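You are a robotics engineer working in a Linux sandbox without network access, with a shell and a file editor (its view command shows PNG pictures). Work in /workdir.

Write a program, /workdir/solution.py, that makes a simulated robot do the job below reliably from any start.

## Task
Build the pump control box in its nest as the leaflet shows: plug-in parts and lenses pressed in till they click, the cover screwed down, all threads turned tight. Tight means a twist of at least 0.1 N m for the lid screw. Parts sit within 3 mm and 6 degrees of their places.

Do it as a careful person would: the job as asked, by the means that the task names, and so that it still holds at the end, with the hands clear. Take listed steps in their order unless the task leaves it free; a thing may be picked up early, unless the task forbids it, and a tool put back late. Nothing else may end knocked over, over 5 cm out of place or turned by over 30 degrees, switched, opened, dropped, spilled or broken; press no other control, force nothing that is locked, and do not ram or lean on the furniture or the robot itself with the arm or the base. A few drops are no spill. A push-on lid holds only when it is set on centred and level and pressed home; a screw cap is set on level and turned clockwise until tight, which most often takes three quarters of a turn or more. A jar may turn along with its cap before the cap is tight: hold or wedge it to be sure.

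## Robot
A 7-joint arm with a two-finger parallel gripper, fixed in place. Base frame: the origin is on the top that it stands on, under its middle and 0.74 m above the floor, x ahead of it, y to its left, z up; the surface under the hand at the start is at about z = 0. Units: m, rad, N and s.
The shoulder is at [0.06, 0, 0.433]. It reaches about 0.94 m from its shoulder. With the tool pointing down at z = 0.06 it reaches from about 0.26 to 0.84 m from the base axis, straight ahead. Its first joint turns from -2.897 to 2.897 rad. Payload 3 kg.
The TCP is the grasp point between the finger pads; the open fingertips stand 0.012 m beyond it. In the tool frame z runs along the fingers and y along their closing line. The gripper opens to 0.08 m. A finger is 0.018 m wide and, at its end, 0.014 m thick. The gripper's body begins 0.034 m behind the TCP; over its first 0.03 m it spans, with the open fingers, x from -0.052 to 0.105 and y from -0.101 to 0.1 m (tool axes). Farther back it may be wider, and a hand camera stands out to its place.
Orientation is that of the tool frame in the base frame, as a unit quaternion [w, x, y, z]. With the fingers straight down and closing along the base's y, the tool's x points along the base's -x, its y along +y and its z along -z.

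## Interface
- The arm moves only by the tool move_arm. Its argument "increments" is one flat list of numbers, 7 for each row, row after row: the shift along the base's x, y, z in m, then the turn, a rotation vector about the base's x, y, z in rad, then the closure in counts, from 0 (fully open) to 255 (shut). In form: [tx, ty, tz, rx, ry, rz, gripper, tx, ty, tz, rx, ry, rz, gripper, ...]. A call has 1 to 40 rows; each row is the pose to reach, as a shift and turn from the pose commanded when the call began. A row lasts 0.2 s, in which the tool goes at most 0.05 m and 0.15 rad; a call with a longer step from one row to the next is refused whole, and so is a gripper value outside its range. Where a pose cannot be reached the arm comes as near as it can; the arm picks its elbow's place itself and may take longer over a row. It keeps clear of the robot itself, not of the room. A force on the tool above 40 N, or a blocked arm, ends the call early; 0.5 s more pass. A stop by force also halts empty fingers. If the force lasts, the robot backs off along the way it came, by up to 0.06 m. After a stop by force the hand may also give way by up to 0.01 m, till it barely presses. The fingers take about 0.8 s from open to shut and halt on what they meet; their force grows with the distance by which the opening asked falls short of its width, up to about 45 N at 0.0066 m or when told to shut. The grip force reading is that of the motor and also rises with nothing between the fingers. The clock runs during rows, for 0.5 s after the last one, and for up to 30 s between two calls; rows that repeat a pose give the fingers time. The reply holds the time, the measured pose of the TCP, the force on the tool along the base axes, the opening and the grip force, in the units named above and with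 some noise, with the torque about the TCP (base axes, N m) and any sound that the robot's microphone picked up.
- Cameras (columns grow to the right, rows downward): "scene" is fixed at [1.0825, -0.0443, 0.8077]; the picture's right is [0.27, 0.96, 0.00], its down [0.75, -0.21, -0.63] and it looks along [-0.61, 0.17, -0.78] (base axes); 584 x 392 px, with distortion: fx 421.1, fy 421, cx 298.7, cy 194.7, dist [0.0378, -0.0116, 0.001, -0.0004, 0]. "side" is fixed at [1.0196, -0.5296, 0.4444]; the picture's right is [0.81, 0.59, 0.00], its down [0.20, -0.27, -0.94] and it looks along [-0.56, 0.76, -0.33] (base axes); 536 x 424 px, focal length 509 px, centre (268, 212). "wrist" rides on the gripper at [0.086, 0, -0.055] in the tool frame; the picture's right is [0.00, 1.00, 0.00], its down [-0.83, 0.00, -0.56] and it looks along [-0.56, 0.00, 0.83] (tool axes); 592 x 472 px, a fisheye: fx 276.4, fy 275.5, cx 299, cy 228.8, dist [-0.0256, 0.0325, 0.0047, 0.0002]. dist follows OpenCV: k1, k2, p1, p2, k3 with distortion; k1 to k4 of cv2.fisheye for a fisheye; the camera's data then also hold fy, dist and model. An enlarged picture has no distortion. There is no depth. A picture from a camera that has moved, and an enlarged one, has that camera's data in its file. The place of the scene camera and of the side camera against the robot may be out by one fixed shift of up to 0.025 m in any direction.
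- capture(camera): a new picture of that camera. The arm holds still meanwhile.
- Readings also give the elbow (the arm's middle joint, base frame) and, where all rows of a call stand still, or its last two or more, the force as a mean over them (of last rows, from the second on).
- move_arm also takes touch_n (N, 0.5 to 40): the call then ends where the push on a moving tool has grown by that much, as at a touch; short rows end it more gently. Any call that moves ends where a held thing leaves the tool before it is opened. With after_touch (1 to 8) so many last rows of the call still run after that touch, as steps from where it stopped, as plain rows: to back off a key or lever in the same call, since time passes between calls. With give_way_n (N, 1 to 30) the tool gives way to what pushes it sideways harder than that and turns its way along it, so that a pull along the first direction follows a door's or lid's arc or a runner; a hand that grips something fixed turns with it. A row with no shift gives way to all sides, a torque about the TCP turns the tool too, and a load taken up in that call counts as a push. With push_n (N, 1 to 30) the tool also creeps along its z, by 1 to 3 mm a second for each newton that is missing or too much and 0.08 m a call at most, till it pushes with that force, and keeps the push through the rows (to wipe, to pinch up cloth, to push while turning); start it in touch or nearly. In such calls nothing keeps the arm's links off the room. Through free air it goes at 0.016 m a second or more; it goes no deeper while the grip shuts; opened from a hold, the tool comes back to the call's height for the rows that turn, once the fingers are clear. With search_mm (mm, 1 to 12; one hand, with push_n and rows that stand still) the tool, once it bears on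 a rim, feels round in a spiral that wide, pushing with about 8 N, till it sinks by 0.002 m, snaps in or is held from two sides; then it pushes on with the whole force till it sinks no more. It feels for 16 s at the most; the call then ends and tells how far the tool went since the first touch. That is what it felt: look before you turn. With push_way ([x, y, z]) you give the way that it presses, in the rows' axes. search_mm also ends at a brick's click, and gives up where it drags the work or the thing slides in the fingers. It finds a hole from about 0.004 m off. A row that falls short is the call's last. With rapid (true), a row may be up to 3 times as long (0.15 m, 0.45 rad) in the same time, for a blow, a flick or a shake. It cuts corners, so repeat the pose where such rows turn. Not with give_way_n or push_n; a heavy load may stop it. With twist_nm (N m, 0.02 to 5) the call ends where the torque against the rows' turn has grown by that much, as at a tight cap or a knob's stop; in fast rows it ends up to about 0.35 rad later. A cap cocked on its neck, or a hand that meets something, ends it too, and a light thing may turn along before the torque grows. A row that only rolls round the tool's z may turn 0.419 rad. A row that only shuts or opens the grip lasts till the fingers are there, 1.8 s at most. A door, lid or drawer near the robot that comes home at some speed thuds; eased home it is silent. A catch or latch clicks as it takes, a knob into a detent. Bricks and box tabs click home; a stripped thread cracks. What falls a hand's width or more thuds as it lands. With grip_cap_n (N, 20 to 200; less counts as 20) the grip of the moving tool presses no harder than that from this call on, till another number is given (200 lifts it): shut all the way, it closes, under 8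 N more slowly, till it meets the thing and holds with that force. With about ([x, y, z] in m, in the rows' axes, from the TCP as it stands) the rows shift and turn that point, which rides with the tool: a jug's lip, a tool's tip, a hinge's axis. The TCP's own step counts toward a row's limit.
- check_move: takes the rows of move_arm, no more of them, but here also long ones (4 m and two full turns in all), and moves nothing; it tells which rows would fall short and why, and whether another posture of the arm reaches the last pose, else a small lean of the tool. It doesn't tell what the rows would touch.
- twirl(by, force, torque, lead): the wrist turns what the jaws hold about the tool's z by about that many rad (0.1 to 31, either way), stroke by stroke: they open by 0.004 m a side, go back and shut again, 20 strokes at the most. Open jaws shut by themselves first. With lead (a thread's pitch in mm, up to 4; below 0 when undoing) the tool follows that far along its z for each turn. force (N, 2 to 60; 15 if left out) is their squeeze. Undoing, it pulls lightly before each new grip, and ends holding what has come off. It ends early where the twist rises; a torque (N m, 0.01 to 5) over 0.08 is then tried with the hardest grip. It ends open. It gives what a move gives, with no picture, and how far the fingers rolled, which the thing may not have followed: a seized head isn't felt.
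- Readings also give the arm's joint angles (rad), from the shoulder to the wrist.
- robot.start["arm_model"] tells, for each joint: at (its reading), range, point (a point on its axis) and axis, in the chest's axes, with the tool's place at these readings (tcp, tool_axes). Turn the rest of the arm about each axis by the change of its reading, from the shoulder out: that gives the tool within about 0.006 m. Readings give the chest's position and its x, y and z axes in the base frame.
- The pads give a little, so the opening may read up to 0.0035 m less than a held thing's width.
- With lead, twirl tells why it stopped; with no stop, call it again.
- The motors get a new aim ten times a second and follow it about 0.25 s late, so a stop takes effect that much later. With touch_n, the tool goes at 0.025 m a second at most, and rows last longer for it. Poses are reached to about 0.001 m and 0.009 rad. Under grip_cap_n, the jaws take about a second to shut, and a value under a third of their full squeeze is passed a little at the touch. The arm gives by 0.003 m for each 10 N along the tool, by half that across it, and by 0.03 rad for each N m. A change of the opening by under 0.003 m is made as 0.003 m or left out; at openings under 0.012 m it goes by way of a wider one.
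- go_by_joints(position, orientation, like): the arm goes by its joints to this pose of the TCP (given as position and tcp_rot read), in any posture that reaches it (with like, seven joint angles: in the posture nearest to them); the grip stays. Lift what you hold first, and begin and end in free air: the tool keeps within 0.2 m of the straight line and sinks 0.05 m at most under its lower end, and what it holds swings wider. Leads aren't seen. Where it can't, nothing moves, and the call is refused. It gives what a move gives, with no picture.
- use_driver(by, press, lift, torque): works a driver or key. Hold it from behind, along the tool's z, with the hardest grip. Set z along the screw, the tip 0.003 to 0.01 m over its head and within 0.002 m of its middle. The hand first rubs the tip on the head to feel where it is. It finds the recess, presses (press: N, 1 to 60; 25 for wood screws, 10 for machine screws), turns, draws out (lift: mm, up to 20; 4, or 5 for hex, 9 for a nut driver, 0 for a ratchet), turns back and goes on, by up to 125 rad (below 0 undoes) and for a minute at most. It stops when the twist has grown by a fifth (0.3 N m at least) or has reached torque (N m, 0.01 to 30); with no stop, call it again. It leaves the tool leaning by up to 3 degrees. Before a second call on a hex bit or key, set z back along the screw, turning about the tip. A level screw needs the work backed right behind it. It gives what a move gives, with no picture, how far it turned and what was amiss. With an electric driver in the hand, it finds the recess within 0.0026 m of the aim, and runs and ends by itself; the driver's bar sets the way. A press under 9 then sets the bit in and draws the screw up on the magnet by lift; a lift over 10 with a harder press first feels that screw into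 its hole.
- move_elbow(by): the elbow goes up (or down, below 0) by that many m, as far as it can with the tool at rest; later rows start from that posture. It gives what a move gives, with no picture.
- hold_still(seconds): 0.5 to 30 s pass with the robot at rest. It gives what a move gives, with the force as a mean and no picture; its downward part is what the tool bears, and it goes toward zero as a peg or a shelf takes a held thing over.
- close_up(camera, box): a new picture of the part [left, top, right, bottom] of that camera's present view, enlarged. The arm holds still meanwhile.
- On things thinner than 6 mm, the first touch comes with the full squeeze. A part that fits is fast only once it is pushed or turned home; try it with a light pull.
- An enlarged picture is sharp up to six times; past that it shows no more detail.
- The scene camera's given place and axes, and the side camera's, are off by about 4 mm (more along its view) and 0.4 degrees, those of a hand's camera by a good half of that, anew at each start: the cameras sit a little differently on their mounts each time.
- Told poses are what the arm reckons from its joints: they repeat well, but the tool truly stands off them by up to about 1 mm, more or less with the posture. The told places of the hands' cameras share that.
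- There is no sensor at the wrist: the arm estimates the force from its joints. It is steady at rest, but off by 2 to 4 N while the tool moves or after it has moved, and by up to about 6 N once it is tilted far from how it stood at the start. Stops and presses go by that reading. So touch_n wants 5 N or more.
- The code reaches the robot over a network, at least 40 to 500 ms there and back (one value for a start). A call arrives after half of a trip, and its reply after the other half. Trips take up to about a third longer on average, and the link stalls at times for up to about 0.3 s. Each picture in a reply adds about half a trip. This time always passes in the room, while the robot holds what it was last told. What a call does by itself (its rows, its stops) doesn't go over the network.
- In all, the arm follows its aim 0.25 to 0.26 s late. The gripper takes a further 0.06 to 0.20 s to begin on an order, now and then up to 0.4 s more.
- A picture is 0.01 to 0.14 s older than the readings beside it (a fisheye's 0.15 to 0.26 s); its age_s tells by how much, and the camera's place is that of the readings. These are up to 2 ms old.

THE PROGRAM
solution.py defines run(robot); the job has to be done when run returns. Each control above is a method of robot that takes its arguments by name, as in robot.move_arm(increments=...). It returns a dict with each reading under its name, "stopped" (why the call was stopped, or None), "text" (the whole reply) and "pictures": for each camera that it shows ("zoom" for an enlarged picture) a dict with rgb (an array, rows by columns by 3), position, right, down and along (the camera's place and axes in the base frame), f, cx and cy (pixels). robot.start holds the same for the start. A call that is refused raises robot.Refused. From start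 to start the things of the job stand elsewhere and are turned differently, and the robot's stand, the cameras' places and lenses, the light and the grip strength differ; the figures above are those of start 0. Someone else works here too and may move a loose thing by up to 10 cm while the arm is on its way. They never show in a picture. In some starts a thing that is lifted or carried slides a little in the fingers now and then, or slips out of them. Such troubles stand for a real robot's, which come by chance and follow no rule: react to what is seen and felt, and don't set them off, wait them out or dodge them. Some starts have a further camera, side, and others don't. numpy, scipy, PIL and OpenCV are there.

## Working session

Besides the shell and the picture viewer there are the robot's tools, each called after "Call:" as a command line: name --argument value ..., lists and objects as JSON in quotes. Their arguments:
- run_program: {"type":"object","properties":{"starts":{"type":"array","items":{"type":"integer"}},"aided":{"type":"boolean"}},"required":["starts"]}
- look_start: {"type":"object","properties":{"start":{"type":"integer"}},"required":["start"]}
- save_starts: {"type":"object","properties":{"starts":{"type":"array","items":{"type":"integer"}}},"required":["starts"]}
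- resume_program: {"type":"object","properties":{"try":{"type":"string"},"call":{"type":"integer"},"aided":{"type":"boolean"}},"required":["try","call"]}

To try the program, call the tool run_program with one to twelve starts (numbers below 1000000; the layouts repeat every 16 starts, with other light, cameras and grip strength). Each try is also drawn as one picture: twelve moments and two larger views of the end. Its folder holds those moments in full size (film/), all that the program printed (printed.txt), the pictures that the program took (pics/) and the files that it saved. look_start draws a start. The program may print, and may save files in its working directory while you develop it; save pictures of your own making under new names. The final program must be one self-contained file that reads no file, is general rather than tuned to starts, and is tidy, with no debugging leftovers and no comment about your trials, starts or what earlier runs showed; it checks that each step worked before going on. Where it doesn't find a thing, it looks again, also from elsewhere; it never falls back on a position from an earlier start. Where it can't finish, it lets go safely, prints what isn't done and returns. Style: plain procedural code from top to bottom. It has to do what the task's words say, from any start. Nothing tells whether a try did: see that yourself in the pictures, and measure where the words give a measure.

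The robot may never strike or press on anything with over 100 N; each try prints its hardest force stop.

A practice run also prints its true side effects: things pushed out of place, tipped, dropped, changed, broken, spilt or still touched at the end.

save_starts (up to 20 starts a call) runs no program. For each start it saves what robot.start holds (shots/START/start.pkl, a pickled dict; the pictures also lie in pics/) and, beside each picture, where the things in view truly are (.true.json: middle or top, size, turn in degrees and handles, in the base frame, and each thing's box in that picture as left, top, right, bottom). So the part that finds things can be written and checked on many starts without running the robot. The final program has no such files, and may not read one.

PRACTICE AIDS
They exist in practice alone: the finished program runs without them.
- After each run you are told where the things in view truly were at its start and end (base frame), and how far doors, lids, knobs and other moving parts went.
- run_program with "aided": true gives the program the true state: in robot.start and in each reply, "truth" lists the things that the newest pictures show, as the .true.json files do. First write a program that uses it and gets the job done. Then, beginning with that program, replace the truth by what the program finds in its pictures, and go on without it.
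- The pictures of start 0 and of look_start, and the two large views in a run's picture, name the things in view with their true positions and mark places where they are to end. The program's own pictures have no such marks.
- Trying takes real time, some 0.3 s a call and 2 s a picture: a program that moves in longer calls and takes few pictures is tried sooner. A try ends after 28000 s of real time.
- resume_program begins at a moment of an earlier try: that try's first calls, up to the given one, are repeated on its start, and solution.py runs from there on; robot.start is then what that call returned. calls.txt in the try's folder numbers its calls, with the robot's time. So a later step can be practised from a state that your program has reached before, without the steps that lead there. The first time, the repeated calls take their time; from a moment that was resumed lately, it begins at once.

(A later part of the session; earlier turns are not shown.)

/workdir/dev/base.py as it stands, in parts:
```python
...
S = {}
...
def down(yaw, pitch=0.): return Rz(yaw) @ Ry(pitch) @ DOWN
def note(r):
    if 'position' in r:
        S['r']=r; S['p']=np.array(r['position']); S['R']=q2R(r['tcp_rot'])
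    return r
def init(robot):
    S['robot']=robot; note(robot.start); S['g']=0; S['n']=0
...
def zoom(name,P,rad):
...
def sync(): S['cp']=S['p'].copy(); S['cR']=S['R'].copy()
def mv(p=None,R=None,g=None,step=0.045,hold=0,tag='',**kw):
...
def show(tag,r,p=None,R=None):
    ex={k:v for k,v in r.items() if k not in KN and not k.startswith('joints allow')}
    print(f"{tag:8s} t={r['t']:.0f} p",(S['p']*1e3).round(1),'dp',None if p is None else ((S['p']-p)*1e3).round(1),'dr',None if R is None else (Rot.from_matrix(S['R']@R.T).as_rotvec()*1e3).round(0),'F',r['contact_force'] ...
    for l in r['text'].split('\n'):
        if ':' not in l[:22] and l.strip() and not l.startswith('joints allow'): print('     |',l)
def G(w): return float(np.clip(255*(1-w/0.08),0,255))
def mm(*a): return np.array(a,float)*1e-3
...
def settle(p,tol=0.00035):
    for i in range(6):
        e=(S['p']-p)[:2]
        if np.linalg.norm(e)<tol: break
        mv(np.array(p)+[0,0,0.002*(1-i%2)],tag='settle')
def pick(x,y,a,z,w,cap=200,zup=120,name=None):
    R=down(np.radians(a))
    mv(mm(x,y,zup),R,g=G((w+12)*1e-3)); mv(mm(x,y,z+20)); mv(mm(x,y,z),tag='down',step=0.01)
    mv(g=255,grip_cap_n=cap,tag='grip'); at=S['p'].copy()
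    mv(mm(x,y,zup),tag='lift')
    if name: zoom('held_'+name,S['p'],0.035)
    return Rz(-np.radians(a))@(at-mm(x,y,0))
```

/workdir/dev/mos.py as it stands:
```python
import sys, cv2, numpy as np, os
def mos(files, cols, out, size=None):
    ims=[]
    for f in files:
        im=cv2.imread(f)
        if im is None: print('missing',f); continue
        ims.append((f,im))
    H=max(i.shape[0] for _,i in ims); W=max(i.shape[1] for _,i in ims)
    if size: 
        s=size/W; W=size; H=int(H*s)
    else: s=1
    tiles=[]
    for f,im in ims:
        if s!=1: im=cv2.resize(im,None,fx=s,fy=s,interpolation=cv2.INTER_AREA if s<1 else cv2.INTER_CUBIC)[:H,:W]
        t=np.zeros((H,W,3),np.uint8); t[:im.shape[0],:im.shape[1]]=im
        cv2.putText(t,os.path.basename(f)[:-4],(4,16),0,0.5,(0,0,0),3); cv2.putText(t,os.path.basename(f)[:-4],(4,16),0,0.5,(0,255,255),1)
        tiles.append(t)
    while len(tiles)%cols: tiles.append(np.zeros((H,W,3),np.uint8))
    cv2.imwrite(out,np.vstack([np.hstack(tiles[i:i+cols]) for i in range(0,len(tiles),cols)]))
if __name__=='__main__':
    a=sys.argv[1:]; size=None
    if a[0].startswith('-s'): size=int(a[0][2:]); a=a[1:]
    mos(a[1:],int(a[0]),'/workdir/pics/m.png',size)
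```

Call:
resume_program --try "010_start7" --call 126

```text
start 7: the program ran to its end; ended at 200 s after 21 calls; force stops 1, the hardest at 40 N; side effects: none; picture: runs/012_start7/film.png
truly, at the start (base frame, m): cable grommet middle [0.335, 0.146, 0.009], turned -10.0 degrees; cable grommet middle [0.318, 0.102, 0.009], turned 12.0 degrees; cable grommet middle [0.228, 0.086, 0.009], turned 21.0 degrees; control board middle [0.214, 0.299, 0.014], turned 2.0 degrees; control box cover middle [-0.01, 0.375, 0.029], turned -21.0 degrees; mains plug middle [0.604, 0.132, 0.013], turned 14.0 degrees; motor plug middle [0.673, 0.167, 0.013], turned -10.0 degrees; sensor plug middle [0.751, 0.143, 0.013], turned -2.0 degrees; fuse carrier middle [0.824, 0.158, 0.012], turned -21.0 degrees; fuse carrier middle [0.74, 0.173, 0.012], turned 11.0 degrees; motor relay middle [0.544, 0.112, 0.018], turned 24.0 degrees; program module middle [0.684, 0.24, 0.016], turned -19.0 degrees; plug-in capacitor middle [0.781, 0.247, 0.022], turned -32.0 degrees; green lamp lens middle [0.625, 0.3, 0.014], turned 0.0 degrees; red lamp lens middle [0.67, 0.3, 0.014], turned 0.0 degrees; lid screw middle [0.715, 0.3, 0.016], turned 0.0 degrees
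truly, at the end (base frame, m): cable grommet middle [0.335, 0.146, 0.009], turned -10.0 degrees; cable grommet middle [0.318, 0.102, 0.009], turned 12.0 degrees; cable grommet middle [0.228, 0.086, 0.009], turned 21.0 degrees; control board middle [0.451, 0.273, 0.034], turned 0.0 degrees; control box cover middle [0.451, 0.265, 0.061], turned 0.0 degrees; mains plug middle [0.405, 0.233, 0.035], turned 0.0 degrees; motor plug middle [0.45, 0.233, 0.035], turned 0.0 degrees; sensor plug middle [0.751, 0.143, 0.013], turned -2.0 degrees; fuse carrier middle [0.396, 0.254, 0.031], turned 176.0 degrees; fuse carrier middle [0.74, 0.173, 0.012], turned 11.0 degrees; motor relay middle [0.497, 0.307, 0.04], turned 0.0 degrees; program module middle [0.451, 0.309, 0.038], turned 0.0 degrees; plug-in capacitor middle [0.404, 0.305, 0.044], turned -32.0 degrees; green lamp lens middle [0.625, 0.3, 0.014], turned 0.0 degrees; red lamp lens middle [0.67, 0.3, 0.014], turned 0.0 degrees; lid screw middle [0.715, 0.3, 0.016], turned 0.0 degrees
 at 40 N'}
grip     t=175 p [-10.5 374.9  56. ] dp [-0.2  0.1 -0. ] dr [-0. -2. -1.] F [-1.6, 0.5, -0.3] T [0.06, -0.32, 0.11] gap 0.0365 39.1   {'mean force': [-0.29, 1.13, 1.15], 'stops so far': '1, the hardest at 40 N'}
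lift     t=176 p [-10.1 414.5  62.1] dp [ 0.2 -0.1  0.1] dr [ 0.  0. -1.] F [-0.4, -0.1, -2.1] T [-0.05, 0.01, 0.21] gap 0.0365 39.3   {'stops so far': '1, the hardest at 40 N'}
lift     t=178 p [-11.2 414.3 180.2] dp [-0.9 -0.3  0.2] dr [-2.  0.  1.] F [-0.7, 1.6, -3.4] T [-0.3, -0.19, 0.0] gap 0.0365 38.8   {'stops so far': '1, the hardest at 40 N'}
         t=180 p [249.8 290.9 179.9] dp [-0.2  0.9 -0.1] dr [ 4.  8. -6.] F [-0.7, 1.2, -3.0] T [-0.23, -0.24, 0.16] gap 0.0365 38.7   {'stops so far': '1, the hardest at 40 N'}
over     t=182 p [449.6 264.7 165.6] dp [ 0.3 -0.3 -0.4] dr [ 2.  3. -2.] F [-1.6, 0.7, -3.0] T [-0.42, -0.13, 0.1] gap 0.0365 38.3   {'stops so far': '1, the hardest at 40 N'}
above    t=184 p [449.8 265.2 106.1] dp [0.5 0.2 0.1] dr [ 1. -0. -1.] F [-0.4, 1.1, -3.5] T [-0.33, -0.07, 0.08] gap 0.0365 38.9   {'stops so far': '1, the hardest at 40 N'}
settle   t=184 p [449.5 265.  108.3] dp [ 0.2 -0.   0.3] dr [ 1. -0.  1.] F [0.2, 0.6, -4.1] T [-0.24, -0.17, 0.11] gap 0.0365 38.6   {'stops so far': '1, the hardest at 40 N'}
push     t=189 p [449.6 265.1  88.2] dp [  0.2   0.1 -19.9] dr [ 1. -2. -1.] F [-1.7, -0.6, 6.7] T [0.02, 0.27, 0.27] gap 0.0365 38.9   {'mean force': [-0.89, -0.05, 3.47], 'stops so far': '1, the hardest at 40 N'}
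push     t=191 p [449.8 265.2  88.2] dp [0.2 0.1 0. ] dr [ 1. -2.  1.] F [-4.1, -1.4, 12.9] T [-0.18, -0.38, 0.07] gap 0.0365 38.0   {'mean force': [-3.86, -2.06, 12.98], 'stops so far': '1, the hardest at 40 N'}
open     t=193 p [449.7 265.3  88.5] dp [-0.1  0.1  0.3] dr [ 1. -0.  1.] F [-0.5, -0.2, 0.0] T [-0.12, 0.03, 0.06] gap 0.0495 0.1   {'mean force': [-0.51, -0.26, -0.27], 'stops so far': '1, the hardest at 40 N'}
         t=194 p [449.  264.8 173.7] dp [-0.7 -0.5 -4.8] dr [ 1. -2.  1.] F [0.7, 0.2, -0.8] T [-0.07, -0.03, 0.02] gap 0.0495 0.1   {'stops so far': '1, the hardest at 40 N'}
         t=197 p [600.8 250.2 199.7] dp [ 0.8  0.2 -0.3] dr [2. 7. 1.] F [-2.3, 1.1, -0.1] T [-0.32, -0.2, 0.17] gap 0.0495 0.1   {'stops so far': '1, the hardest at 40 N'}
         t=200 p [649.7 280.3 159.8] dp [-0.3  0.3 -0.2] dr [-3.  6. -1.] F [0.0, 0.0, -0.5] T [-0.11, -0.17, 0.13] gap 0.0495 0.1   {'stops so far': '1, the hardest at 40 N'}
[0.689, 0.723, -0.264, 1.78, 0.279, 0.681, -0.03]
```

```bash
cd /workdir; cat > dev/e11.py <<'E'
def run(robot):
    init(robot); S['g']=100
    BX=mm(450.3,265.1,0)
    for k,(x,hx) in enumerate([(714.4,86),(759.4,-86)]):
        off=pick(x,299.8,0,36.2,11,zup=130,name=f'screw{k}')
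        T=BX+mm(hx,0,70)+off
        mv(T+mm(0,0,20)); mv(T+mm(0,0,3),tag='above'); settle(T+mm(0,0,3)); zoom(f'sab{k}',S['p']-mm(0,0,25),0.025)
        mv(hold=15,push_n=5,tag='push'); zoom(f'sin{k}',S['p']-mm(0,0,15),0.025)
        for i in range(5):
            r=note(robot.twirl(by=25,force=20,torque=0.2,lead=1.0)); show('twirl',r); sync()
            zoom(f'stw{k}_{i}',S['p']-mm(0,0,15),0.025)
            if r['stopped']: break
        S['g']=G(0.022); mv(S['p']+mm(0,0,50)); mv(R=down(0))
        zoom(f'sdone{k}',BX+mm(hx,0,76),0.02)
E
cat dev/base.py dev/e11.py > solution.py; tail -3 runs/012_start7/calls.txt
```

```text
145 194.1 s capture
146 197.1 s move_arm
147 199.5 s move_arm
```

Call:
resume_program --try "012_start7" --call 147

```text
start 7: the program ran to its end; ended at 529 s after 49 calls; force stops 0; side effects: none; picture: runs/013_start7/film.png
truly, at the start (base frame, m): cable grommet middle [0.335, 0.146, 0.009], turned -10.0 degrees; cable grommet middle [0.318, 0.102, 0.009], turned 12.0 degrees; cable grommet middle [0.228, 0.086, 0.009], turned 21.0 degrees; control board middle [0.214, 0.299, 0.014], turned 2.0 degrees; control box cover middle [-0.01, 0.375, 0.029], turned -21.0 degrees; mains plug middle [0.604, 0.132, 0.013], turned 14.0 degrees; motor plug middle [0.673, 0.167, 0.013], turned -10.0 degrees; sensor plug middle [0.751, 0.143, 0.013], turned -2.0 degrees; fuse carrier middle [0.824, 0.158, 0.012], turned -21.0 degrees; fuse carrier middle [0.74, 0.173, 0.012], turned 11.0 degrees; motor relay middle [0.544, 0.112, 0.018], turned 24.0 degrees; program module middle [0.684, 0.24, 0.016], turned -19.0 degrees; plug-in capacitor middle [0.781, 0.247, 0.022], turned -32.0 degrees; green lamp lens middle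 [0.625, 0.3, 0.014], turned 0.0 degrees; red lamp lens middle [0.67, 0.3, 0.014], turned 0.0 degrees; lid screw middle [0.715, 0.3, 0.016], turned 0.0 degrees
truly, at the end (base frame, m): cable grommet middle [0.335, 0.146, 0.009], turned -10.0 degrees; cable grommet middle [0.318, 0.102, 0.009], turned 12.0 degrees; cable grommet middle [0.228, 0.086, 0.009], turned 21.0 degrees; control board middle [0.451, 0.272, 0.034], turned 0.0 degrees; control box cover middle [0.451, 0.265, 0.061], turned 0.0 degrees; mains plug middle [0.405, 0.232, 0.035], turned 0.0 degrees; motor plug middle [0.45, 0.232, 0.035], turned 0.0 degrees; sensor plug middle [0.751, 0.143, 0.013], turned -2.0 degrees; fuse carrier middle [0.394, 0.252, 0.031], turned -180.0 degrees; fuse carrier middle [0.74, 0.173, 0.012], turned 11.0 degrees; motor relay middle [0.497, 0.306, 0.04], turned 0.0 degrees; program module middle [0.451, 0.308, 0.038], turned 0.0 degrees; plug-in capacitor middle [0.405, 0.304, 0.044], turned -32.0 degrees; green lamp lens middle [0.625, 0.3, 0.014], turned 0.0 degrees; red lamp lens middle [0.67, 0.3, 0.014], turned 0.0 degrees; lid screw middle [0.536, 0.265, 0.066], turned -10.0 degrees
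6 0.3 0.3] dr [-1. -1. -1.] F [0.3, 1.6, -0.7] T [-0.29, 0.0, 0.18] gap 0.0093 39.0   {'stops so far': '1, the hardest at 40 N'}
settle   t=357 p [364.8 265.4 111.1] dp [ 0.4  0.1 -0.1] dr [-1. -1. -1.] F [-0.4, 1.3, -1.0] T [-0.32, -0.12, 0.18] gap 0.0093 39.1   {'stops so far': '1, the hardest at 40 N'}
settle   t=358 p [363.6 265.7 109.2] dp [-0.8  0.4 -0. ] dr [-1. -1. -1.] F [-0.5, 0.8, 0.2] T [-0.29, -0.22, 0.23] gap 0.0093 38.9   {'stops so far': '1, the hardest at 40 N'}
settle   t=359 p [364.3 264.7 111.1] dp [-0.1 -0.6 -0.1] dr [ 1. -1. -1.] F [-1.7, 1.5, -1.4] T [-0.25, -0.2, 0.14] gap 0.0093 39.2   {'stops so far': '1, the hardest at 40 N'}
settle   t=360 p [364.7 265.  109.4] dp [ 0.3 -0.3  0.2] dr [-1. -1. -1.] F [-2.0, 0.9, 0.0] T [-0.25, -0.37, 0.15] gap 0.0093 39.1   {'stops so far': '1, the hardest at 40 N'}
sab1 [240, 231, 357, 349] 1263.2 298.4 -10.1 (592, 592, 3)
push     t=363 p [364.  264.8  93.3] dp [ -0.5  -0.4 -16. ] dr [-1. -1. -1.] F [-0.3, 1.4, 1.2] T [-0.23, -0.02, 0.07] gap 0.0093 38.4   {'mean force': [-0.78, 0.91, 1.02], 'stops so far': '1, the hardest at 40 N'}
sin1 [236, 246, 361, 370] 1148.8 298.2 -71.9 (592, 592, 3)
twirl    t=429 p [364.6 265.1  90.5] dp None dr None F [-0.6, 0.7, -0.5] T [-0.18, 0.01, 0.14] gap 0.0172 0.0   {'mean force': [-0.89, 0.74, -0.67], 'stops so far': '1, the hardest at 40 N', 'fingers rolled': 8.5, 'strokes': 9}
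stw1_0 [236, 246, 361, 370] 1148.8 298.2 -71.9 (592, 592, 3)
twirl    t=498 p [363.5 263.8  86.1] dp None dr None F [-0.6, 0.7, 0.1] T [-0.22, -0.05, 0.09] gap 0.0169 0.0   {'mean force': [-0.7, 0.77, 0.13], 'stops so far': '1, the hardest at 40 N', 'fingers rolled': 18.5, 'strokes': 7}
stw1_1 [237, 246, 361, 370] 1149.8 295.8 -71.9 (592, 592, 3)
twirl    t=525 p [363.4 265.1  86.8] dp None dr None F [-0.4, 0.0, 1.1] T [-0.27, -0.1, 0.19] gap 0.0176 0.1 STOP the twist at the wrist rose to the torque asked for {'mean force': [-0.45, -0.03, 1.0], 'stops so far': '1, the hardest at 40 N', 'fingers rolled': 1.763, 'strokes': 3}
stw1_2 [236, 246, 361, 370] 1148.8 298.2 -71.9 (592, 592, 3)
         t=526 p [362.7 265.2 137. ] dp [-0.7  0.1  0.2] dr [ 2. -1. -0.] F [0.0, 0.6, -0.7] T [-0.17, -0.23, 0.08] gap 0.0216 0.1   {'stops so far': '1, the hardest at 40 N'}
         t=528 p [363.4 265.5 137.3] dp [0.3 0.4 0.4] dr [0. 2. 4.] F [-1.0, 1.0, -1.3] T [-0.23, -0.12, 0.01] gap 0.0216 0.1   {'stops so far': '1, the hardest at 40 N'}
sdone1 [260, 203, 336, 279] 2110.2 303.6 199.7 (592, 592, 3)
```

```bash
cd /workdir; cat runs/013_start7/printed.txt | grep -v '^  *t=' | grep -v '(592' | grep -v '^settle' | cut -c1-330 | sed 's/dr \[[^]]*\]//; s/{.mean force.: [^]]*\]//; s/.stops so far.*40 N.//'; python3 dev/mos.py -s330 5 runs/013_start7/{held_screw0,sab0,sin0,stw0_*,sdone0,sin1,stw1_*,sdone1}.png
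```

```text
down     t=203 p [714.8 299.2  35.7] dp [ 0.4 -0.6 -0.5]  F [-0.2, 1.0, 2.0] T [-0.13, -0.13, 0.21] gap 0.0226 0.1   {}
grip     t=204 p [714.1 299.5  36.1] dp [-0.5 -0.1  0.1]  F [0.2, 1.0, 0.8] T [-0.04, -0.07, 0.2] gap 0.0093 39.2   , }
lift     t=205 p [713.1 299.5 129.5] dp [-1.3 -0.3 -0.5]  F [1.0, 1.0, -1.3] T [-0.24, 0.19, -0.01] gap 0.0093 39.7   {}
above    t=207 p [536.3 264.6 109.3] dp [ 0.3 -0.2  0.2]  F [-1.5, 0.5, 0.1] T [-0.22, -0.26, 0.2] gap 0.0093 38.7   {}
push     t=215 p [535.9 264.9  90.7] dp [  0.    0.1 -20.3]  F [-1.5, 0.1, 0.0] T [0.0, -0.11, 0.21] gap 0.0093 39.4   , }
twirl    t=275 p [535.9 264.8  87.4] dp None dr None F [0.0, 0.1, 0.7] T [-0.07, -0.01, 0.06] gap 0.0176 0.1   , , 'fingers rolled': 17.628, 'strokes': 7}
twirl    t=344 p [535.5 265.   86.7] dp None dr None F [-0.1, 0.4, -0.4] T [-0.15, 0.0, 0.12] gap 0.017 0.1 STOP it turns too hard, or the strokes slip, at about 0.19 N m , , 'fingers rolled': 9.931, 'strokes': 8}
down     t=349 p [759.5 300.1  36.3] dp [0.1 0.3 0.1]  F [-0.5, 1.4, 0.1] T [-0.08, -0.19, 0.14] gap 0.0221 0.1   {}
grip     t=350 p [759.5 300.   36.2] dp [ 0.1  0.1 -0. ]  F [-0.4, 1.3, 0.6] T [-0.1, -0.19, 0.14] gap 0.0093 39.9   , }
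lift     t=352 p [759.  299.6 129.5] dp [-0.4 -0.2 -0.5]  F [-0.5, 1.5, -0.1] T [-0.21, -0.07, 0.03] gap 0.0093 39.5   {}
above    t=355 p [364.6 265.9 109.5] dp [0.2 0.6 0.3]  F [-0.3, 1.2, -0.1] T [-0.33, -0.06, 0.22] gap 0.0093 38.6   {}
push     t=363 p [364.  264.8  93.3] dp [ -0.5  -0.4 -16. ]  F [-0.3, 1.4, 1.2] T [-0.23, -0.02, 0.07] gap 0.0093 38.4   , }
twirl    t=429 p [364.6 265.1  90.5] dp None dr None F [-0.6, 0.7, -0.5] T [-0.18, 0.01, 0.14] gap 0.0172 0.0   , , 'fingers rolled': 8.5, 'strokes': 9}
twirl    t=498 p [363.5 263.8  86.1] dp None dr None F [-0.6, 0.7, 0.1] T [-0.22, -0.05, 0.09] gap 0.0169 0.0   , , 'fingers rolled': 18.5, 'strokes': 7}
twirl    t=525 p [363.4 265.1  86.8] dp None dr None F [-0.4, 0.0, 1.1] T [-0.27, -0.1, 0.19] gap 0.0176 0.1 STOP the twist at the wrist rose to the torque asked for , , 'fingers rolled': 1.763, 'strokes': 3}
```

View /workdir/pics/m.png

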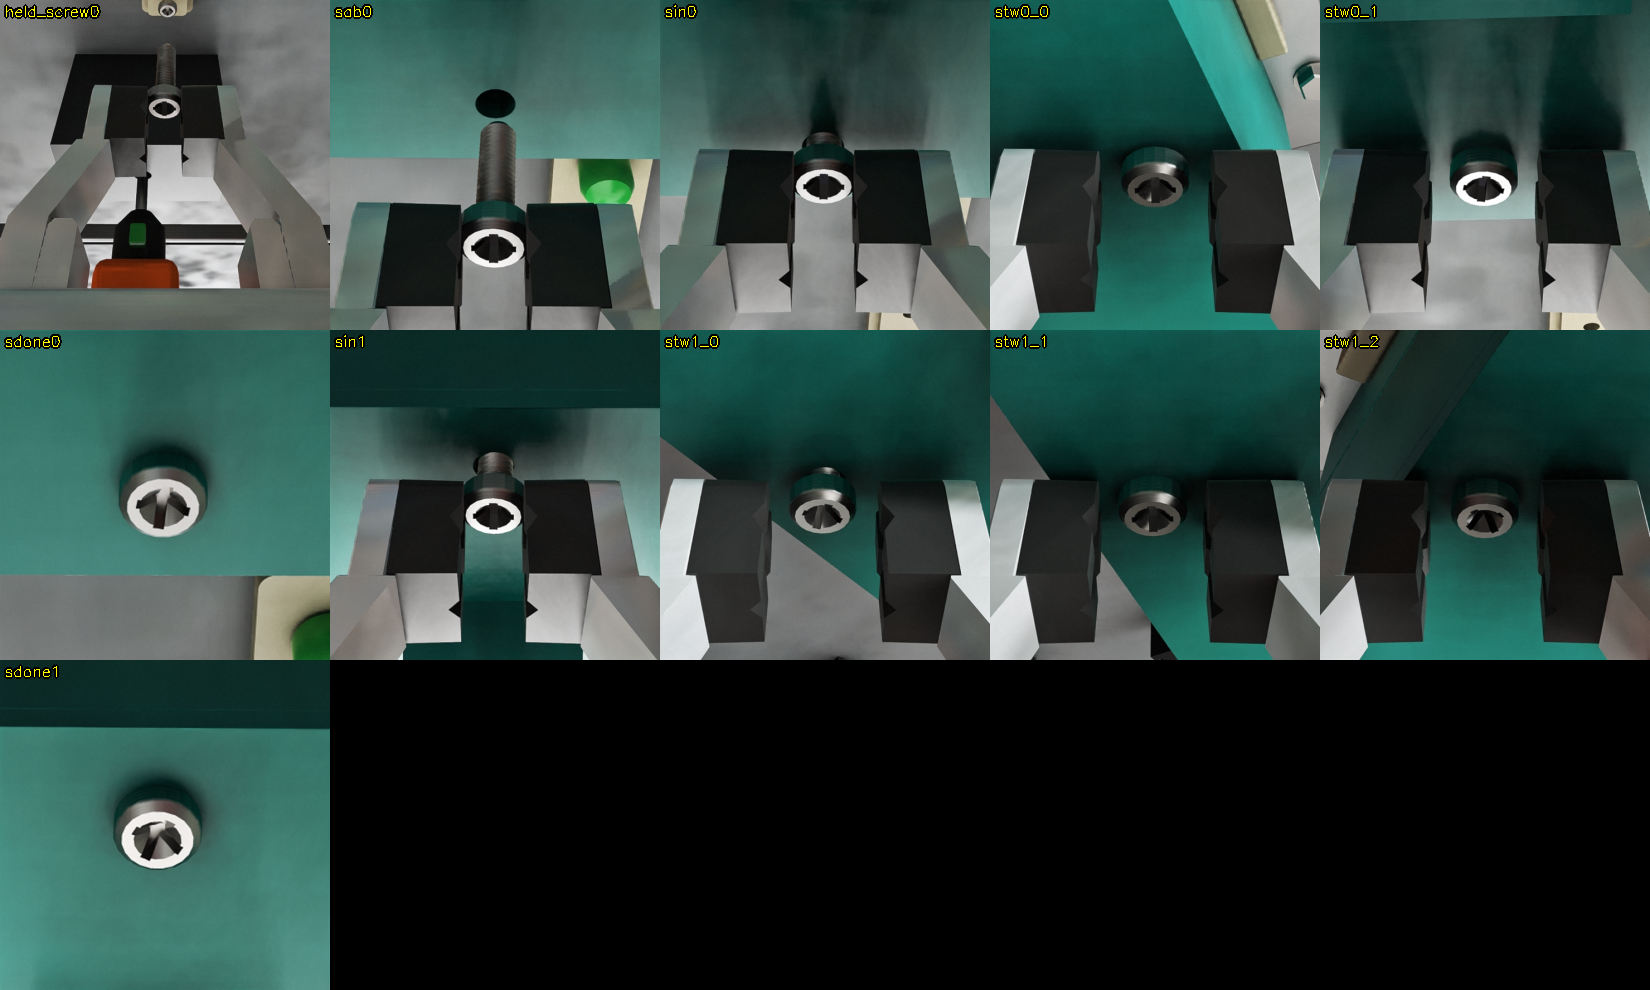

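```bash
cd /workdir; cat > dev/e12.py <<'E'
def run(robot):
    init(robot); S['g']=100
    BX=mm(450.3,265.1,0)
    for k,(x,hx) in enumerate([(624.5,-26),(669.5,26)]):
        off=pick(x,299.8,0,23.5,17,zup=130,name=f'lens{k}')
        zoom(f'lh{k}',S['p']-mm(0,0,8),0.02)
        T=BX+mm(hx,-48,70)+off
        mv(T+mm(0,0,20)); mv(T+mm(0,0,3),tag='above'); settle(T+mm(0,0,3)); zoom(f'lab{k}',S['p']-mm(0,0,15),0.025)
        mv(hold=15,push_n=6,tag='push'); zoom(f'lin{k}',S['p']-mm(0,0,15),0.025)
        if k==0: mv(hold=10,push_n=28,tag='push28')
        mv(g=G(0.024),tag='open'); mv(S['p']+mm(0,0,40)); mv(hold=1,g=255)
        mv(BX+mm(hx,-48,112)); mv(hold=15,push_n=8,tag='press8'); mv(hold=10,push_n=28,tag='press28'); mv(S['p']+mm(0,0,60))
        zoom(f'ldone{k}',BX+mm(hx,-48,80),0.02)
E
cat dev/base.py dev/e12.py > solution.py
```

```text
(no output)
```

Call:
resume_program --try "012_start7" --call 147

```text
start 7: the program ran to its end; ended at 252 s after 42 calls; force stops 0; side effects: none; picture: runs/014_start7/film.png
truly, at the start (base frame, m): cable grommet middle [0.335, 0.146, 0.009], turned -10.0 degrees; cable grommet middle [0.318, 0.102, 0.009], turned 12.0 degrees; cable grommet middle [0.228, 0.086, 0.009], turned 21.0 degrees; control board middle [0.214, 0.299, 0.014], turned 2.0 degrees; control box cover middle [-0.01, 0.375, 0.029], turned -21.0 degrees; mains plug middle [0.604, 0.132, 0.013], turned 14.0 degrees; motor plug middle [0.673, 0.167, 0.013], turned -10.0 degrees; sensor plug middle [0.751, 0.143, 0.013], turned -2.0 degrees; fuse carrier middle [0.824, 0.158, 0.012], turned -21.0 degrees; fuse carrier middle [0.74, 0.173, 0.012], turned 11.0 degrees; motor relay middle [0.544, 0.112, 0.018], turned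 24.0 degrees; program module middle [0.684, 0.24, 0.016], turned -19.0 degrees; plug-in capacitor middle [0.781, 0.247, 0.022], turned -32.0 degrees; green lamp lens middle [0.625, 0.3, 0.014], turned 0.0 degrees; red lamp lens middle [0.67, 0.3, 0.014], turned 0.0 degrees; lid screw middle [0.715, 0.3, 0.016], turned 0.0 degrees
truly, at the end (base frame, m): cable grommet middle [0.335, 0.146, 0.009], turned -10.0 degrees; cable grommet middle [0.318, 0.102, 0.009], turned 12.0 degrees; cable grommet middle [0.228, 0.086, 0.009], turned 21.0 degrees; control box cover middle [0.451, 0.266, 0.061], turned 0.0 degrees; sensor plug middle [0.751, 0.143, 0.013], turned -2.0 degrees; fuse carrier middle [0.74, 0.173, 0.012], turned 11.0 degrees; green lamp lens middle [0.425, 0.217, 0.078], turned 0.0 degrees; red lamp lens middle [0.477, 0.218, 0.078], turned 0.0 degrees; lid screw middle [0.715, 0.3, 0.016], turned 0.0 degrees; lid screw middle [0.76, 0.3, 0.016], turned 0.0 degrees; control box shell middle [0.45, 0.265, 0.039], turned 0.0 degrees; control box leaflet middle [0.477, 0.508, 0.133], turned 2.0 degrees; electric cross screwdriver middle [0.861, 0.285, 0.159], turned 90.0 degrees; way bar (green end pushed in: it drives in; red: o middle [0.866, 0.285, 0.108], slid to 0.005 (shut -0.005, open 0.005); electric cross screwdriver shaft middle [0.86, 0.285, 0.055], turned to -0.0 degrees (shut 0.0, open 360.0)
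truly, parts that move: way bar (green end pushed in: it drives in; red: o slides from -5 (shut) to 5 (open) mm: 5 at the start, 5 to 5 on the way, 5 at the end; electric cross screwdriver shaft turns from 0 (shut) to 360 (open) degrees: -0 at the start, -0 to -0 on the way, -0 at the end
rce': [-0.58, 1.34, 0.79], 'stops so far': '1, the hardest at 40 N'}
lift     t=234 p [669.  299.4 130.3] dp [-0.5 -0.4  0.3] dr [ 0. -1.  2.] F [-0.2, 1.0, -1.1] T [-0.13, -0.02, 0.19] gap 0.0157 39.6   {'stops so far': '1, the hardest at 40 N'}
held_lens1 [204, 245, 393, 434] 645.6 297.5 -38.1 (592, 592, 3)
lh1 [247, 270, 350, 374] 1337.0 298.6 -201.6 (592, 592, 3)
         t=236 p [476.5 218.  113.7] dp [-0.   0.5  0.2] dr [ 0.  2. -1.] F [0.2, 0.5, -1.0] T [-0.1, 0.01, 0.07] gap 0.0157 38.8   {'stops so far': '1, the hardest at 40 N'}
above    t=236 p [476.7 217.5  96.3] dp [ 0.2 -0.  -0.2] dr [ 0.  1. -1.] F [-0.8, 0.2, 1.4] T [-0.19, -0.11, 0.1] gap 0.0157 39.0   {'stops so far': '1, the hardest at 40 N'}
lab1 [236, 246, 361, 370] 1148.8 298.2 -71.9 (592, 592, 3)
push     t=240 p [476.8 218.   89.2] dp [ 0.2  0.5 -7.2] dr [ 0.  1. -1.] F [-0.7, 0.6, 4.8] T [-0.12, 0.08, 0.14] gap 0.0157 38.8   {'mean force': [-0.81, 0.48, 3.87], 'stops so far': '1, the hardest at 40 N'}
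lin1 [236, 246, 361, 370] 1148.8 298.2 -71.9 (592, 592, 3)
open     t=241 p [476.9 217.8  88.2] dp [ 0.1 -0.2 -1. ] dr [ 0.  1. -1.] F [-0.1, 1.2, 1.7] T [-0.18, 0.01, 0.09] gap 0.0236 0.0   {'mean force': [-0.33, 1.09, 2.49], 'stops so far': '1, the hardest at 40 N'}
         t=242 p [475.9 217.2 127.2] dp [-1.  -0.6 -1. ] dr [ 0. -1. -3.] F [-0.9, 0.5, -1.0] T [-0.11, -0.03, 0.18] gap 0.0236 0.0   {'stops so far': '1, the hardest at 40 N'}
         t=243 p [476.5 217.5 127.4] dp [ 0.  -0.1 -0.4] dr [ 2. -1. -2.] F [-0.6, 0.4, -0.5] T [-0.13, -0.07, 0.05] gap 0.0 30.1   {'mean force': [-0.64, 0.32, -0.54], 'stops so far': '1, the hardest at 40 N'}
         t=244 p [476.5 217.  111.4] dp [ 0.2 -0.1 -0.6] dr [ 2. -1. -2.] F [0.0, 0.6, 1.1] T [-0.17, -0.13, 0.08] gap 0.0 30.7   {'stops so far': '1, the hardest at 40 N'}
press8   t=248 p [476.8 217.3 100.3] dp [  0.4   0.2 -11.5] dr [ 2. -3. -2.] F [-0.8, -0.2, 8.2] T [-0.25, -0.02, 0.18] gap 0.0 30.6   {'mean force': [-0.5, 0.05, 5.7], 'stops so far': '1, the hardest at 40 N'}
press28  t=251 p [476.9 217.1  99. ] dp [ 0.1 -0.2 -1.3] dr [ 4. -3. -2.] F [-6.9, -4.6, 27.7] T [-0.24, 0.01, 0.16] gap 0.0 30.2   {'mean force': [-6.68, -4.23, 26.28], 'heard': 'snap', 'stops so far': '1, the hardest at 40 N'}
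         t=252 p [475.8 216.8 148.7] dp [ -1.1  -0.3 -10.3] dr [ 0. -1. -2.] F [-0.4, 1.3, -0.9] T [-0.21, -0.17, 0.12] gap 0.0 30.4   {'stops so far': '1, the hardest at 40 N'}
ldone1 [262, 195, 335, 268] 2204.6 299.9 273.9 (592, 592, 3)
```

```bash
cd /workdir; cat > dev/pr.sh <<'E'
cat $1/printed.txt | grep -v '^  *t=' | grep -v '(592' | grep -v '^settle' | cut -c1-330 | sed 's/dr \[[^]]*\]//; s/{.mean force.: [^]]*\]//; s/.stops so far.*40 N.//; s/T \[[^]]*\]//'
E
sh dev/pr.sh runs/014_start7; python3 dev/mos.py -s400 4 runs/014_start7/{lh0,lab0,lin0,ldone0,lh1,lab1,lin1,ldone1}.png; grep -n 'down     t=99' -B4 runs/010_start7/printed.txt | cut -c1-100; awk '$2>90 && $2<100' runs/010_start7/calls.txt
cat > dev/e13.py <<'E'
def run(robot):
    init(robot); S['g']=100
    B=mm(450.2,273.1,22)
    off=pick(739.5,172.8,11,24+5,10,name='f1')
    T=B+mm(-46,-4,0)+off
    mv(T+mm(0,0,70),down(0)); mv(T+mm(0,0,25)); mv(T+mm(0,0,12),tag='above',step=0.003); settle(T+mm(0,0,12))
    zoom('ab',S['p']-mm(0,0,20),0.035)
    mv(hold=15,push_n=7,tag='push7'); zoom('in',S['p']-mm(0,0,20),0.035)
    mv(g=G(0.0135),tag='open'); zoom('op',S['p']-mm(0,0,20),0.035); mv(S['p']+mm(0,0,12),step=0.002); mv(S['p']+mm(0,0,40))
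    F=B+mm(-46,-4,24); zoom('up',F,0.035)
    mv(F+mm(0,0,60),down(np.pi/2),g=255);  zoom('up2',F,0.035); mv(F+mm(0,0,23)); 
    mv(hold=15,push_n=8,tag='press8'); mv(hold=12,push_n=28,tag='press28'); mv(S['p']+mm(0,0,60)); zoom('done',F,0.035)
E
cat dev/base.py dev/e13.py > solution.py
```

```text
down     t=203 p [624.7 299.6  23.8] dp [ 0.2 -0.2  0.3]  F [-0.6, -1.2, 3.8]  gap 0.0295 0.0   {}
grip     t=204 p [624.4 299.9  24.2] dp [-0.2  0.2  0.6]  F [-0.3, -0.3, 2.8]  gap 0.0156 39.6   , }
lift     t=206 p [624.1 299.8 130. ] dp [-0.4  0.   0. ]  F [0.0, 1.5, -0.9]  gap 0.0156 39.0   {}
above    t=208 p [424.7 217.3  97.3] dp [0.5 0.1 0.1]  F [0.3, 0.0, -0.8]  gap 0.0156 39.0   {}
push     t=213 p [424.5 217.6  90.2] dp [ 0.3  0.4 -8.8]  F [0.0, 0.7, 3.1]  gap 0.0156 38.5   , }
push28   t=216 p [424.5 217.5  88.6] dp [ 0.  -0.1 -1.6]  F [-6.9, -3.3, 27.8]  gap 0.0156 39.1   , 'heard': 'snap', }
open     t=217 p [424.1 217.1  88.5] dp [-0.4 -0.4 -0.1]  F [-0.6, 0.7, -0.2]  gap 0.0236 0.1   , }
press8   t=224 p [424.8 216.9  99.3] dp [  0.2  -0.  -12.6]  F [-2.9, -1.0, 9.2]  gap 0.0 30.1   , }
press28  t=226 p [425.1 217.   99.1] dp [ 0.3  0.1 -0.2]  F [-9.0, -4.0, 29.1]  gap 0.0 29.6   , }
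down     t=232 p [669.8 300.1  23.5] dp [0.3 0.3 0. ]  F [-0.5, 1.3, 0.6]  gap 0.029 0.0   {}
grip     t=232 p [669.7 300.2  23.5] dp [0.1 0.3 0. ]  F [-0.5, 1.4, 0.8]  gap 0.0157 39.8   , }
lift     t=234 p [669.  299.4 130.3] dp [-0.5 -0.4  0.3]  F [-0.2, 1.0, -1.1]  gap 0.0157 39.6   {}
above    t=236 p [476.7 217.5  96.3] dp [ 0.2 -0.  -0.2]  F [-0.8, 0.2, 1.4]  gap 0.0157 39.0   {}
push     t=240 p [476.8 218.   89.2] dp [ 0.2  0.5 -7.2]  F [-0.7, 0.6, 4.8]  gap 0.0157 38.8   , }
open     t=241 p [476.9 217.8  88.2] dp [ 0.1 -0.2 -1. ]  F [-0.1, 1.2, 1.7]  gap 0.0236 0.0   , }
press8   t=248 p [476.8 217.3 100.3] dp [  0.4   0.2 -11.5]  F [-0.8, -0.2, 8.2]  gap 0.0 30.6   , }
press28  t=251 p [476.9 217.1  99. ] dp [ 0.1 -0.2 -1.3]  F [-6.9, -4.6, 27.7]  gap 0.0 30.2   , 'heard': 'snap', }
69-open     t=93 p [450.3 309.   52.6] dp [ 0.  -0.2 -0.2] dr [ 4. -6. -2.] F [-0.7, 1.4, 0.5] T [-0
70-         t=94 p [449.5 307.4 112.3] dp [ -0.8  -1.6 -10.3] dr [ 0. -2. -2.] F [1.2, 1.1, -1.2] T 
71-         t=96 p [822.8 158.3 119.7] dp [-0.7  0.5 -0.3] dr [3. 6. 2.] F [-1.3, 0.6, -0.3] T [-0.1
72-         t=98 p [823.3 158.3  49.2] dp [-0.2  0.5  0.2] dr [ 1. -1.  1.] F [-0.2, 0.6, -0.1] T [-
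73:down     t=99 p [824.7 158.7  34.3] dp [1.2 0.9 5.3] dr [ 4. -3.  3.] F [-1.3, 0.0, 1.4] T [0.0, 
69 91.2 s move_arm
70 91.2 s close_up
71 91.3 s close_up
72 93.0 s move_arm
73 94.0 s move_arm
74 96.4 s move_arm
75 97.5 s move_arm
76 98.8 s move_arm
```

View /workdir/pics/m.png

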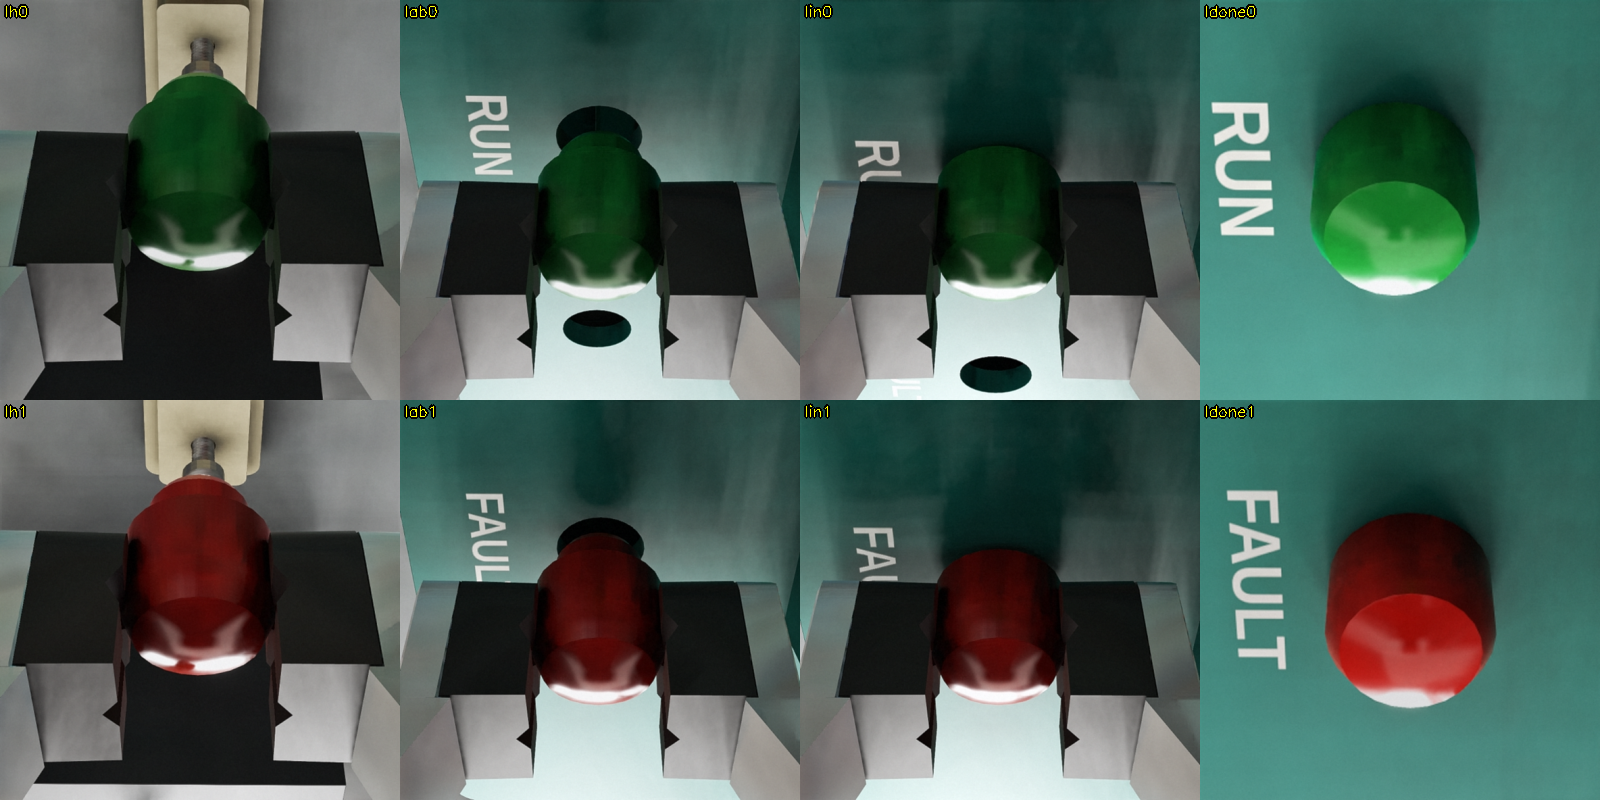

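Call:
resume_program --try "010_start7" --call 73

```text
start 7: the program ran to its end; ended at 124 s after 25 calls; force stops 1, the hardest at 40 N; side effects: none; picture: runs/015_start7/film.png
truly, at the start (base frame, m): cable grommet middle [0.335, 0.146, 0.009], turned -10.0 degrees; cable grommet middle [0.318, 0.102, 0.009], turned 12.0 degrees; cable grommet middle [0.228, 0.086, 0.009], turned 21.0 degrees; control board middle [0.214, 0.299, 0.014], turned 2.0 degrees; control box cover middle [-0.01, 0.375, 0.029], turned -21.0 degrees; mains plug middle [0.604, 0.132, 0.013], turned 14.0 degrees; motor plug middle [0.673, 0.167, 0.013], turned -10.0 degrees; sensor plug middle [0.751, 0.143, 0.013], turned -2.0 degrees; fuse carrier middle [0.824, 0.158, 0.012], turned -21.0 degrees; fuse carrier middle [0.74, 0.173, 0.012], turned 11.0 degrees; motor relay middle [0.544, 0.112, 0.018], turned 24.0 degrees; program module middle [0.684, 0.24, 0.016], turned -19.0 degrees; plug-in capacitor middle [0.781, 0.247, 0.022], turned -32.0 degrees; green lamp lens middle [0.625, 0.3, 0.014], turned 0.0 degrees; red lamp lens middle [0.67, 0.3, 0.014], turned 0.0 degrees; lid screw middle [0.715, 0.3, 0.016], turned 0.0 degrees
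truly, at the end (base frame, m): cable grommet middle [0.335, 0.146, 0.009], turned -10.0 degrees; cable grommet middle [0.318, 0.102, 0.009], turned 12.0 degrees; cable grommet middle [0.228, 0.086, 0.009], turned 21.0 degrees; control board middle [0.45, 0.274, 0.034], turned 0.0 degrees; control box cover middle [-0.01, 0.375, 0.029], turned -21.0 degrees; mains plug middle [0.604, 0.132, 0.013], turned 14.0 degrees; motor plug middle [0.673, 0.167, 0.013], turned -10.0 degrees; sensor plug middle [0.756, 0.155, 0.006], turned 11.0 degrees; fuse carrier middle [0.824, 0.158, 0.012], turned -21.0 degrees; fuse carrier middle [0.74, 0.173, 0.012], turned 11.0 degrees; motor relay middle [0.497, 0.308, 0.04], turned 0.0 degrees; program module middle [0.451, 0.31, 0.038], turned 0.0 degrees; plug-in capacitor middle [0.404, 0.306, 0.044], turned -32.0 degrees; green lamp lens middle [0.625, 0.3, 0.014], turned 0.0 degrees; red lamp lens middle [0.67, 0.3, 0.014], turned 0.0 degrees; lid screw middle [0.715, 0.3, 0.016], turned 0.0 degrees
[-4. -6.  4.] F [0.9, 0.7, 0.3] T [-0.22, 0.1, 0.12] gap 0.0 29.5   
         t=105 p [407.4 270.4  82.7] dp [ 0.9 -0.1  0.1] dr [2. 4. 2.] F [0.6, -0.1, 0.3] T [-0.04, 0.13, 0.04] gap 0.0 29.5   
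above    t=106 p [406.8 270.7  70. ] dp [0.3 0.2 0.4] dr [1. 1. 1.] F [-0.2, 0.4, 0.5] T [-0.06, -0.12, 0.28] gap 0.0 29.3   
settle   t=107 p [406.5 270.7  71.5] dp [-0.   0.2 -0.1] dr [1. 1. 1.] F [-0.2, 0.9, 0.0] T [-0.19, -0.09, 0.14] gap 0.0 29.3   
ab [214, 214, 383, 383] 827.5 297.7 47.8 (592, 592, 3)
push7    t=111 p [406.5 270.5  50.5] dp [ -0.   -0.1 -21.1] dr [1. 1. 1.] F [-0.7, 0.6, 1.0] T [-0.18, -0.21, 0.18] gap 0.0 29.9   {'mean force': [-0.71, 0.76, 1.37]}
in [214, 214, 383, 383] 827.5 297.7 47.8 (592, 592, 3)
open     t=112 p [406.7 266.9  51.3] dp [ 0.2 -3.6  0.8] dr [ 5.  3. -1.] F [-2.2, -8.6, 4.5] T [0.0, -0.16, 0.16] gap 0.0126 0.1   {'mean force': [-1.88, -5.75, 3.61]}
op [214, 214, 383, 384] 826.4 297.7 45.8 (592, 592, 3)
         t=114 p [406.3 270.8  62.5] dp [-0.4  3.9 -0.8] dr [1. 1. 1.] F [-0.7, 0.8, -1.5] T [-0.11, -0.1, 0.17] gap 0.014 0.0   
         t=115 p [406.4 270.2 102. ] dp [ 0.1 -0.6 -0.5] dr [1. 1. 1.] F [0.2, -0.7, -1.2] T [0.0, 0.01, 0.14] gap 0.014 0.1   
up [227, 172, 366, 311] 1112.9 306.9 239.5 (592, 592, 3)
         t=118 p [405.1 268.5 106. ] dp [ 0.9 -0.6  0. ] dr [-1. -1.  3.] F [-1.3, 0.6, -0.8] T [-0.15, -0.31, 0.0] gap 0.0 30.1   
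up2 [233, 175, 367, 309] 1158.1 291.0 235.1 (592, 592, 3)
         t=119 p [404.3 269.7  69. ] dp [0.1 0.6 0. ] dr [-1. -1.  0.] F [-1.4, 0.4, 0.7] T [-0.15, -0.23, 0.16] gap 0.0 30.7   
press8   t=122 p [403.7 269.4  44.2] dp [ -0.5   0.1 -24.8] dr [-1. -1.  0.] F [-0.3, 2.1, 1.5] T [-0.34, 0.0, 0.1] gap 0.0 30.1   {'mean force': [-0.58, 1.05, 1.27]}
press28  t=123 p [404.8 269.2  42.2] dp [ 1.1 -0.2 -2. ] dr [ 1. -2. -3.] F [-1.1, 0.9, 2.4] T [-0.23, -0.06, 0.17] gap 0.0 0.3 STOP stopped in row 2: the force on the tool passed its limit at 40 N (the readings are from after the stop); the commanded pose is now the measured one {'mean force': [-1.37, 0.25, 6.97], 'stops so far': '1, the hardest at 40 N', 'stopped in row 2': 'the force on the tool passed its limit at 40 N (the readings are from after the stop); the commanded pose is now the measured one'}
         t=124 p [403.8 269.2 102.5] dp [-1.   0.   0.3] dr [ 1. -2. -3.] F [-1.1, -0.4, -1.1] T [-0.09, -0.17, 0.16] gap 0.0 0.1   {'stops so far': '1, the hardest at 40 N'}
done [229, 176, 367, 313] 1119.6 300.5 225.7 (592, 592, 3)
```

```bash
cd /workdir; sh dev/pr.sh runs/015_start7; python3 dev/mos.py -s400 4 runs/015_start7/{held_f1,ab,in,op,up,up2,done}.png
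```

```text
down     t=100 p [740.3 173.6  35.9] dp [0.8 0.8 6.9]  F [-5.7, 1.2, 13.6]  gap 0.0221 0.0   
grip     t=101 p [741.5 174.6  35.6] dp [ 1.2  1.  -0.3]  F [-2.5, 2.7, 11.8]  gap 0.0 29.6   }
lift     t=102 p [737.7 171.3 112.8] dp [-1.8 -1.5 -7.2]  F [0.6, 1.6, -1.1]  gap 0.0 30.2   
above    t=106 p [406.8 270.7  70. ] dp [0.3 0.2 0.4]  F [-0.2, 0.4, 0.5]  gap 0.0 29.3   
push7    t=111 p [406.5 270.5  50.5] dp [ -0.   -0.1 -21.1]  F [-0.7, 0.6, 1.0]  gap 0.0 29.9   }
open     t=112 p [406.7 266.9  51.3] dp [ 0.2 -3.6  0.8]  F [-2.2, -8.6, 4.5]  gap 0.0126 0.1   }
press8   t=122 p [403.7 269.4  44.2] dp [ -0.5   0.1 -24.8]  F [-0.3, 2.1, 1.5]  gap 0.0 30.1   }
press28  t=123 p [404.8 269.2  42.2] dp [ 1.1 -0.2 -2. ]  F [-1.1, 0.9, 2.4]  gap 0.0 0.3 STOP stopped in row 2: the force on the tool passed its limit at 40 N (the readings are from after the stop); the commanded pose is now the measured one , 'stops so far
```

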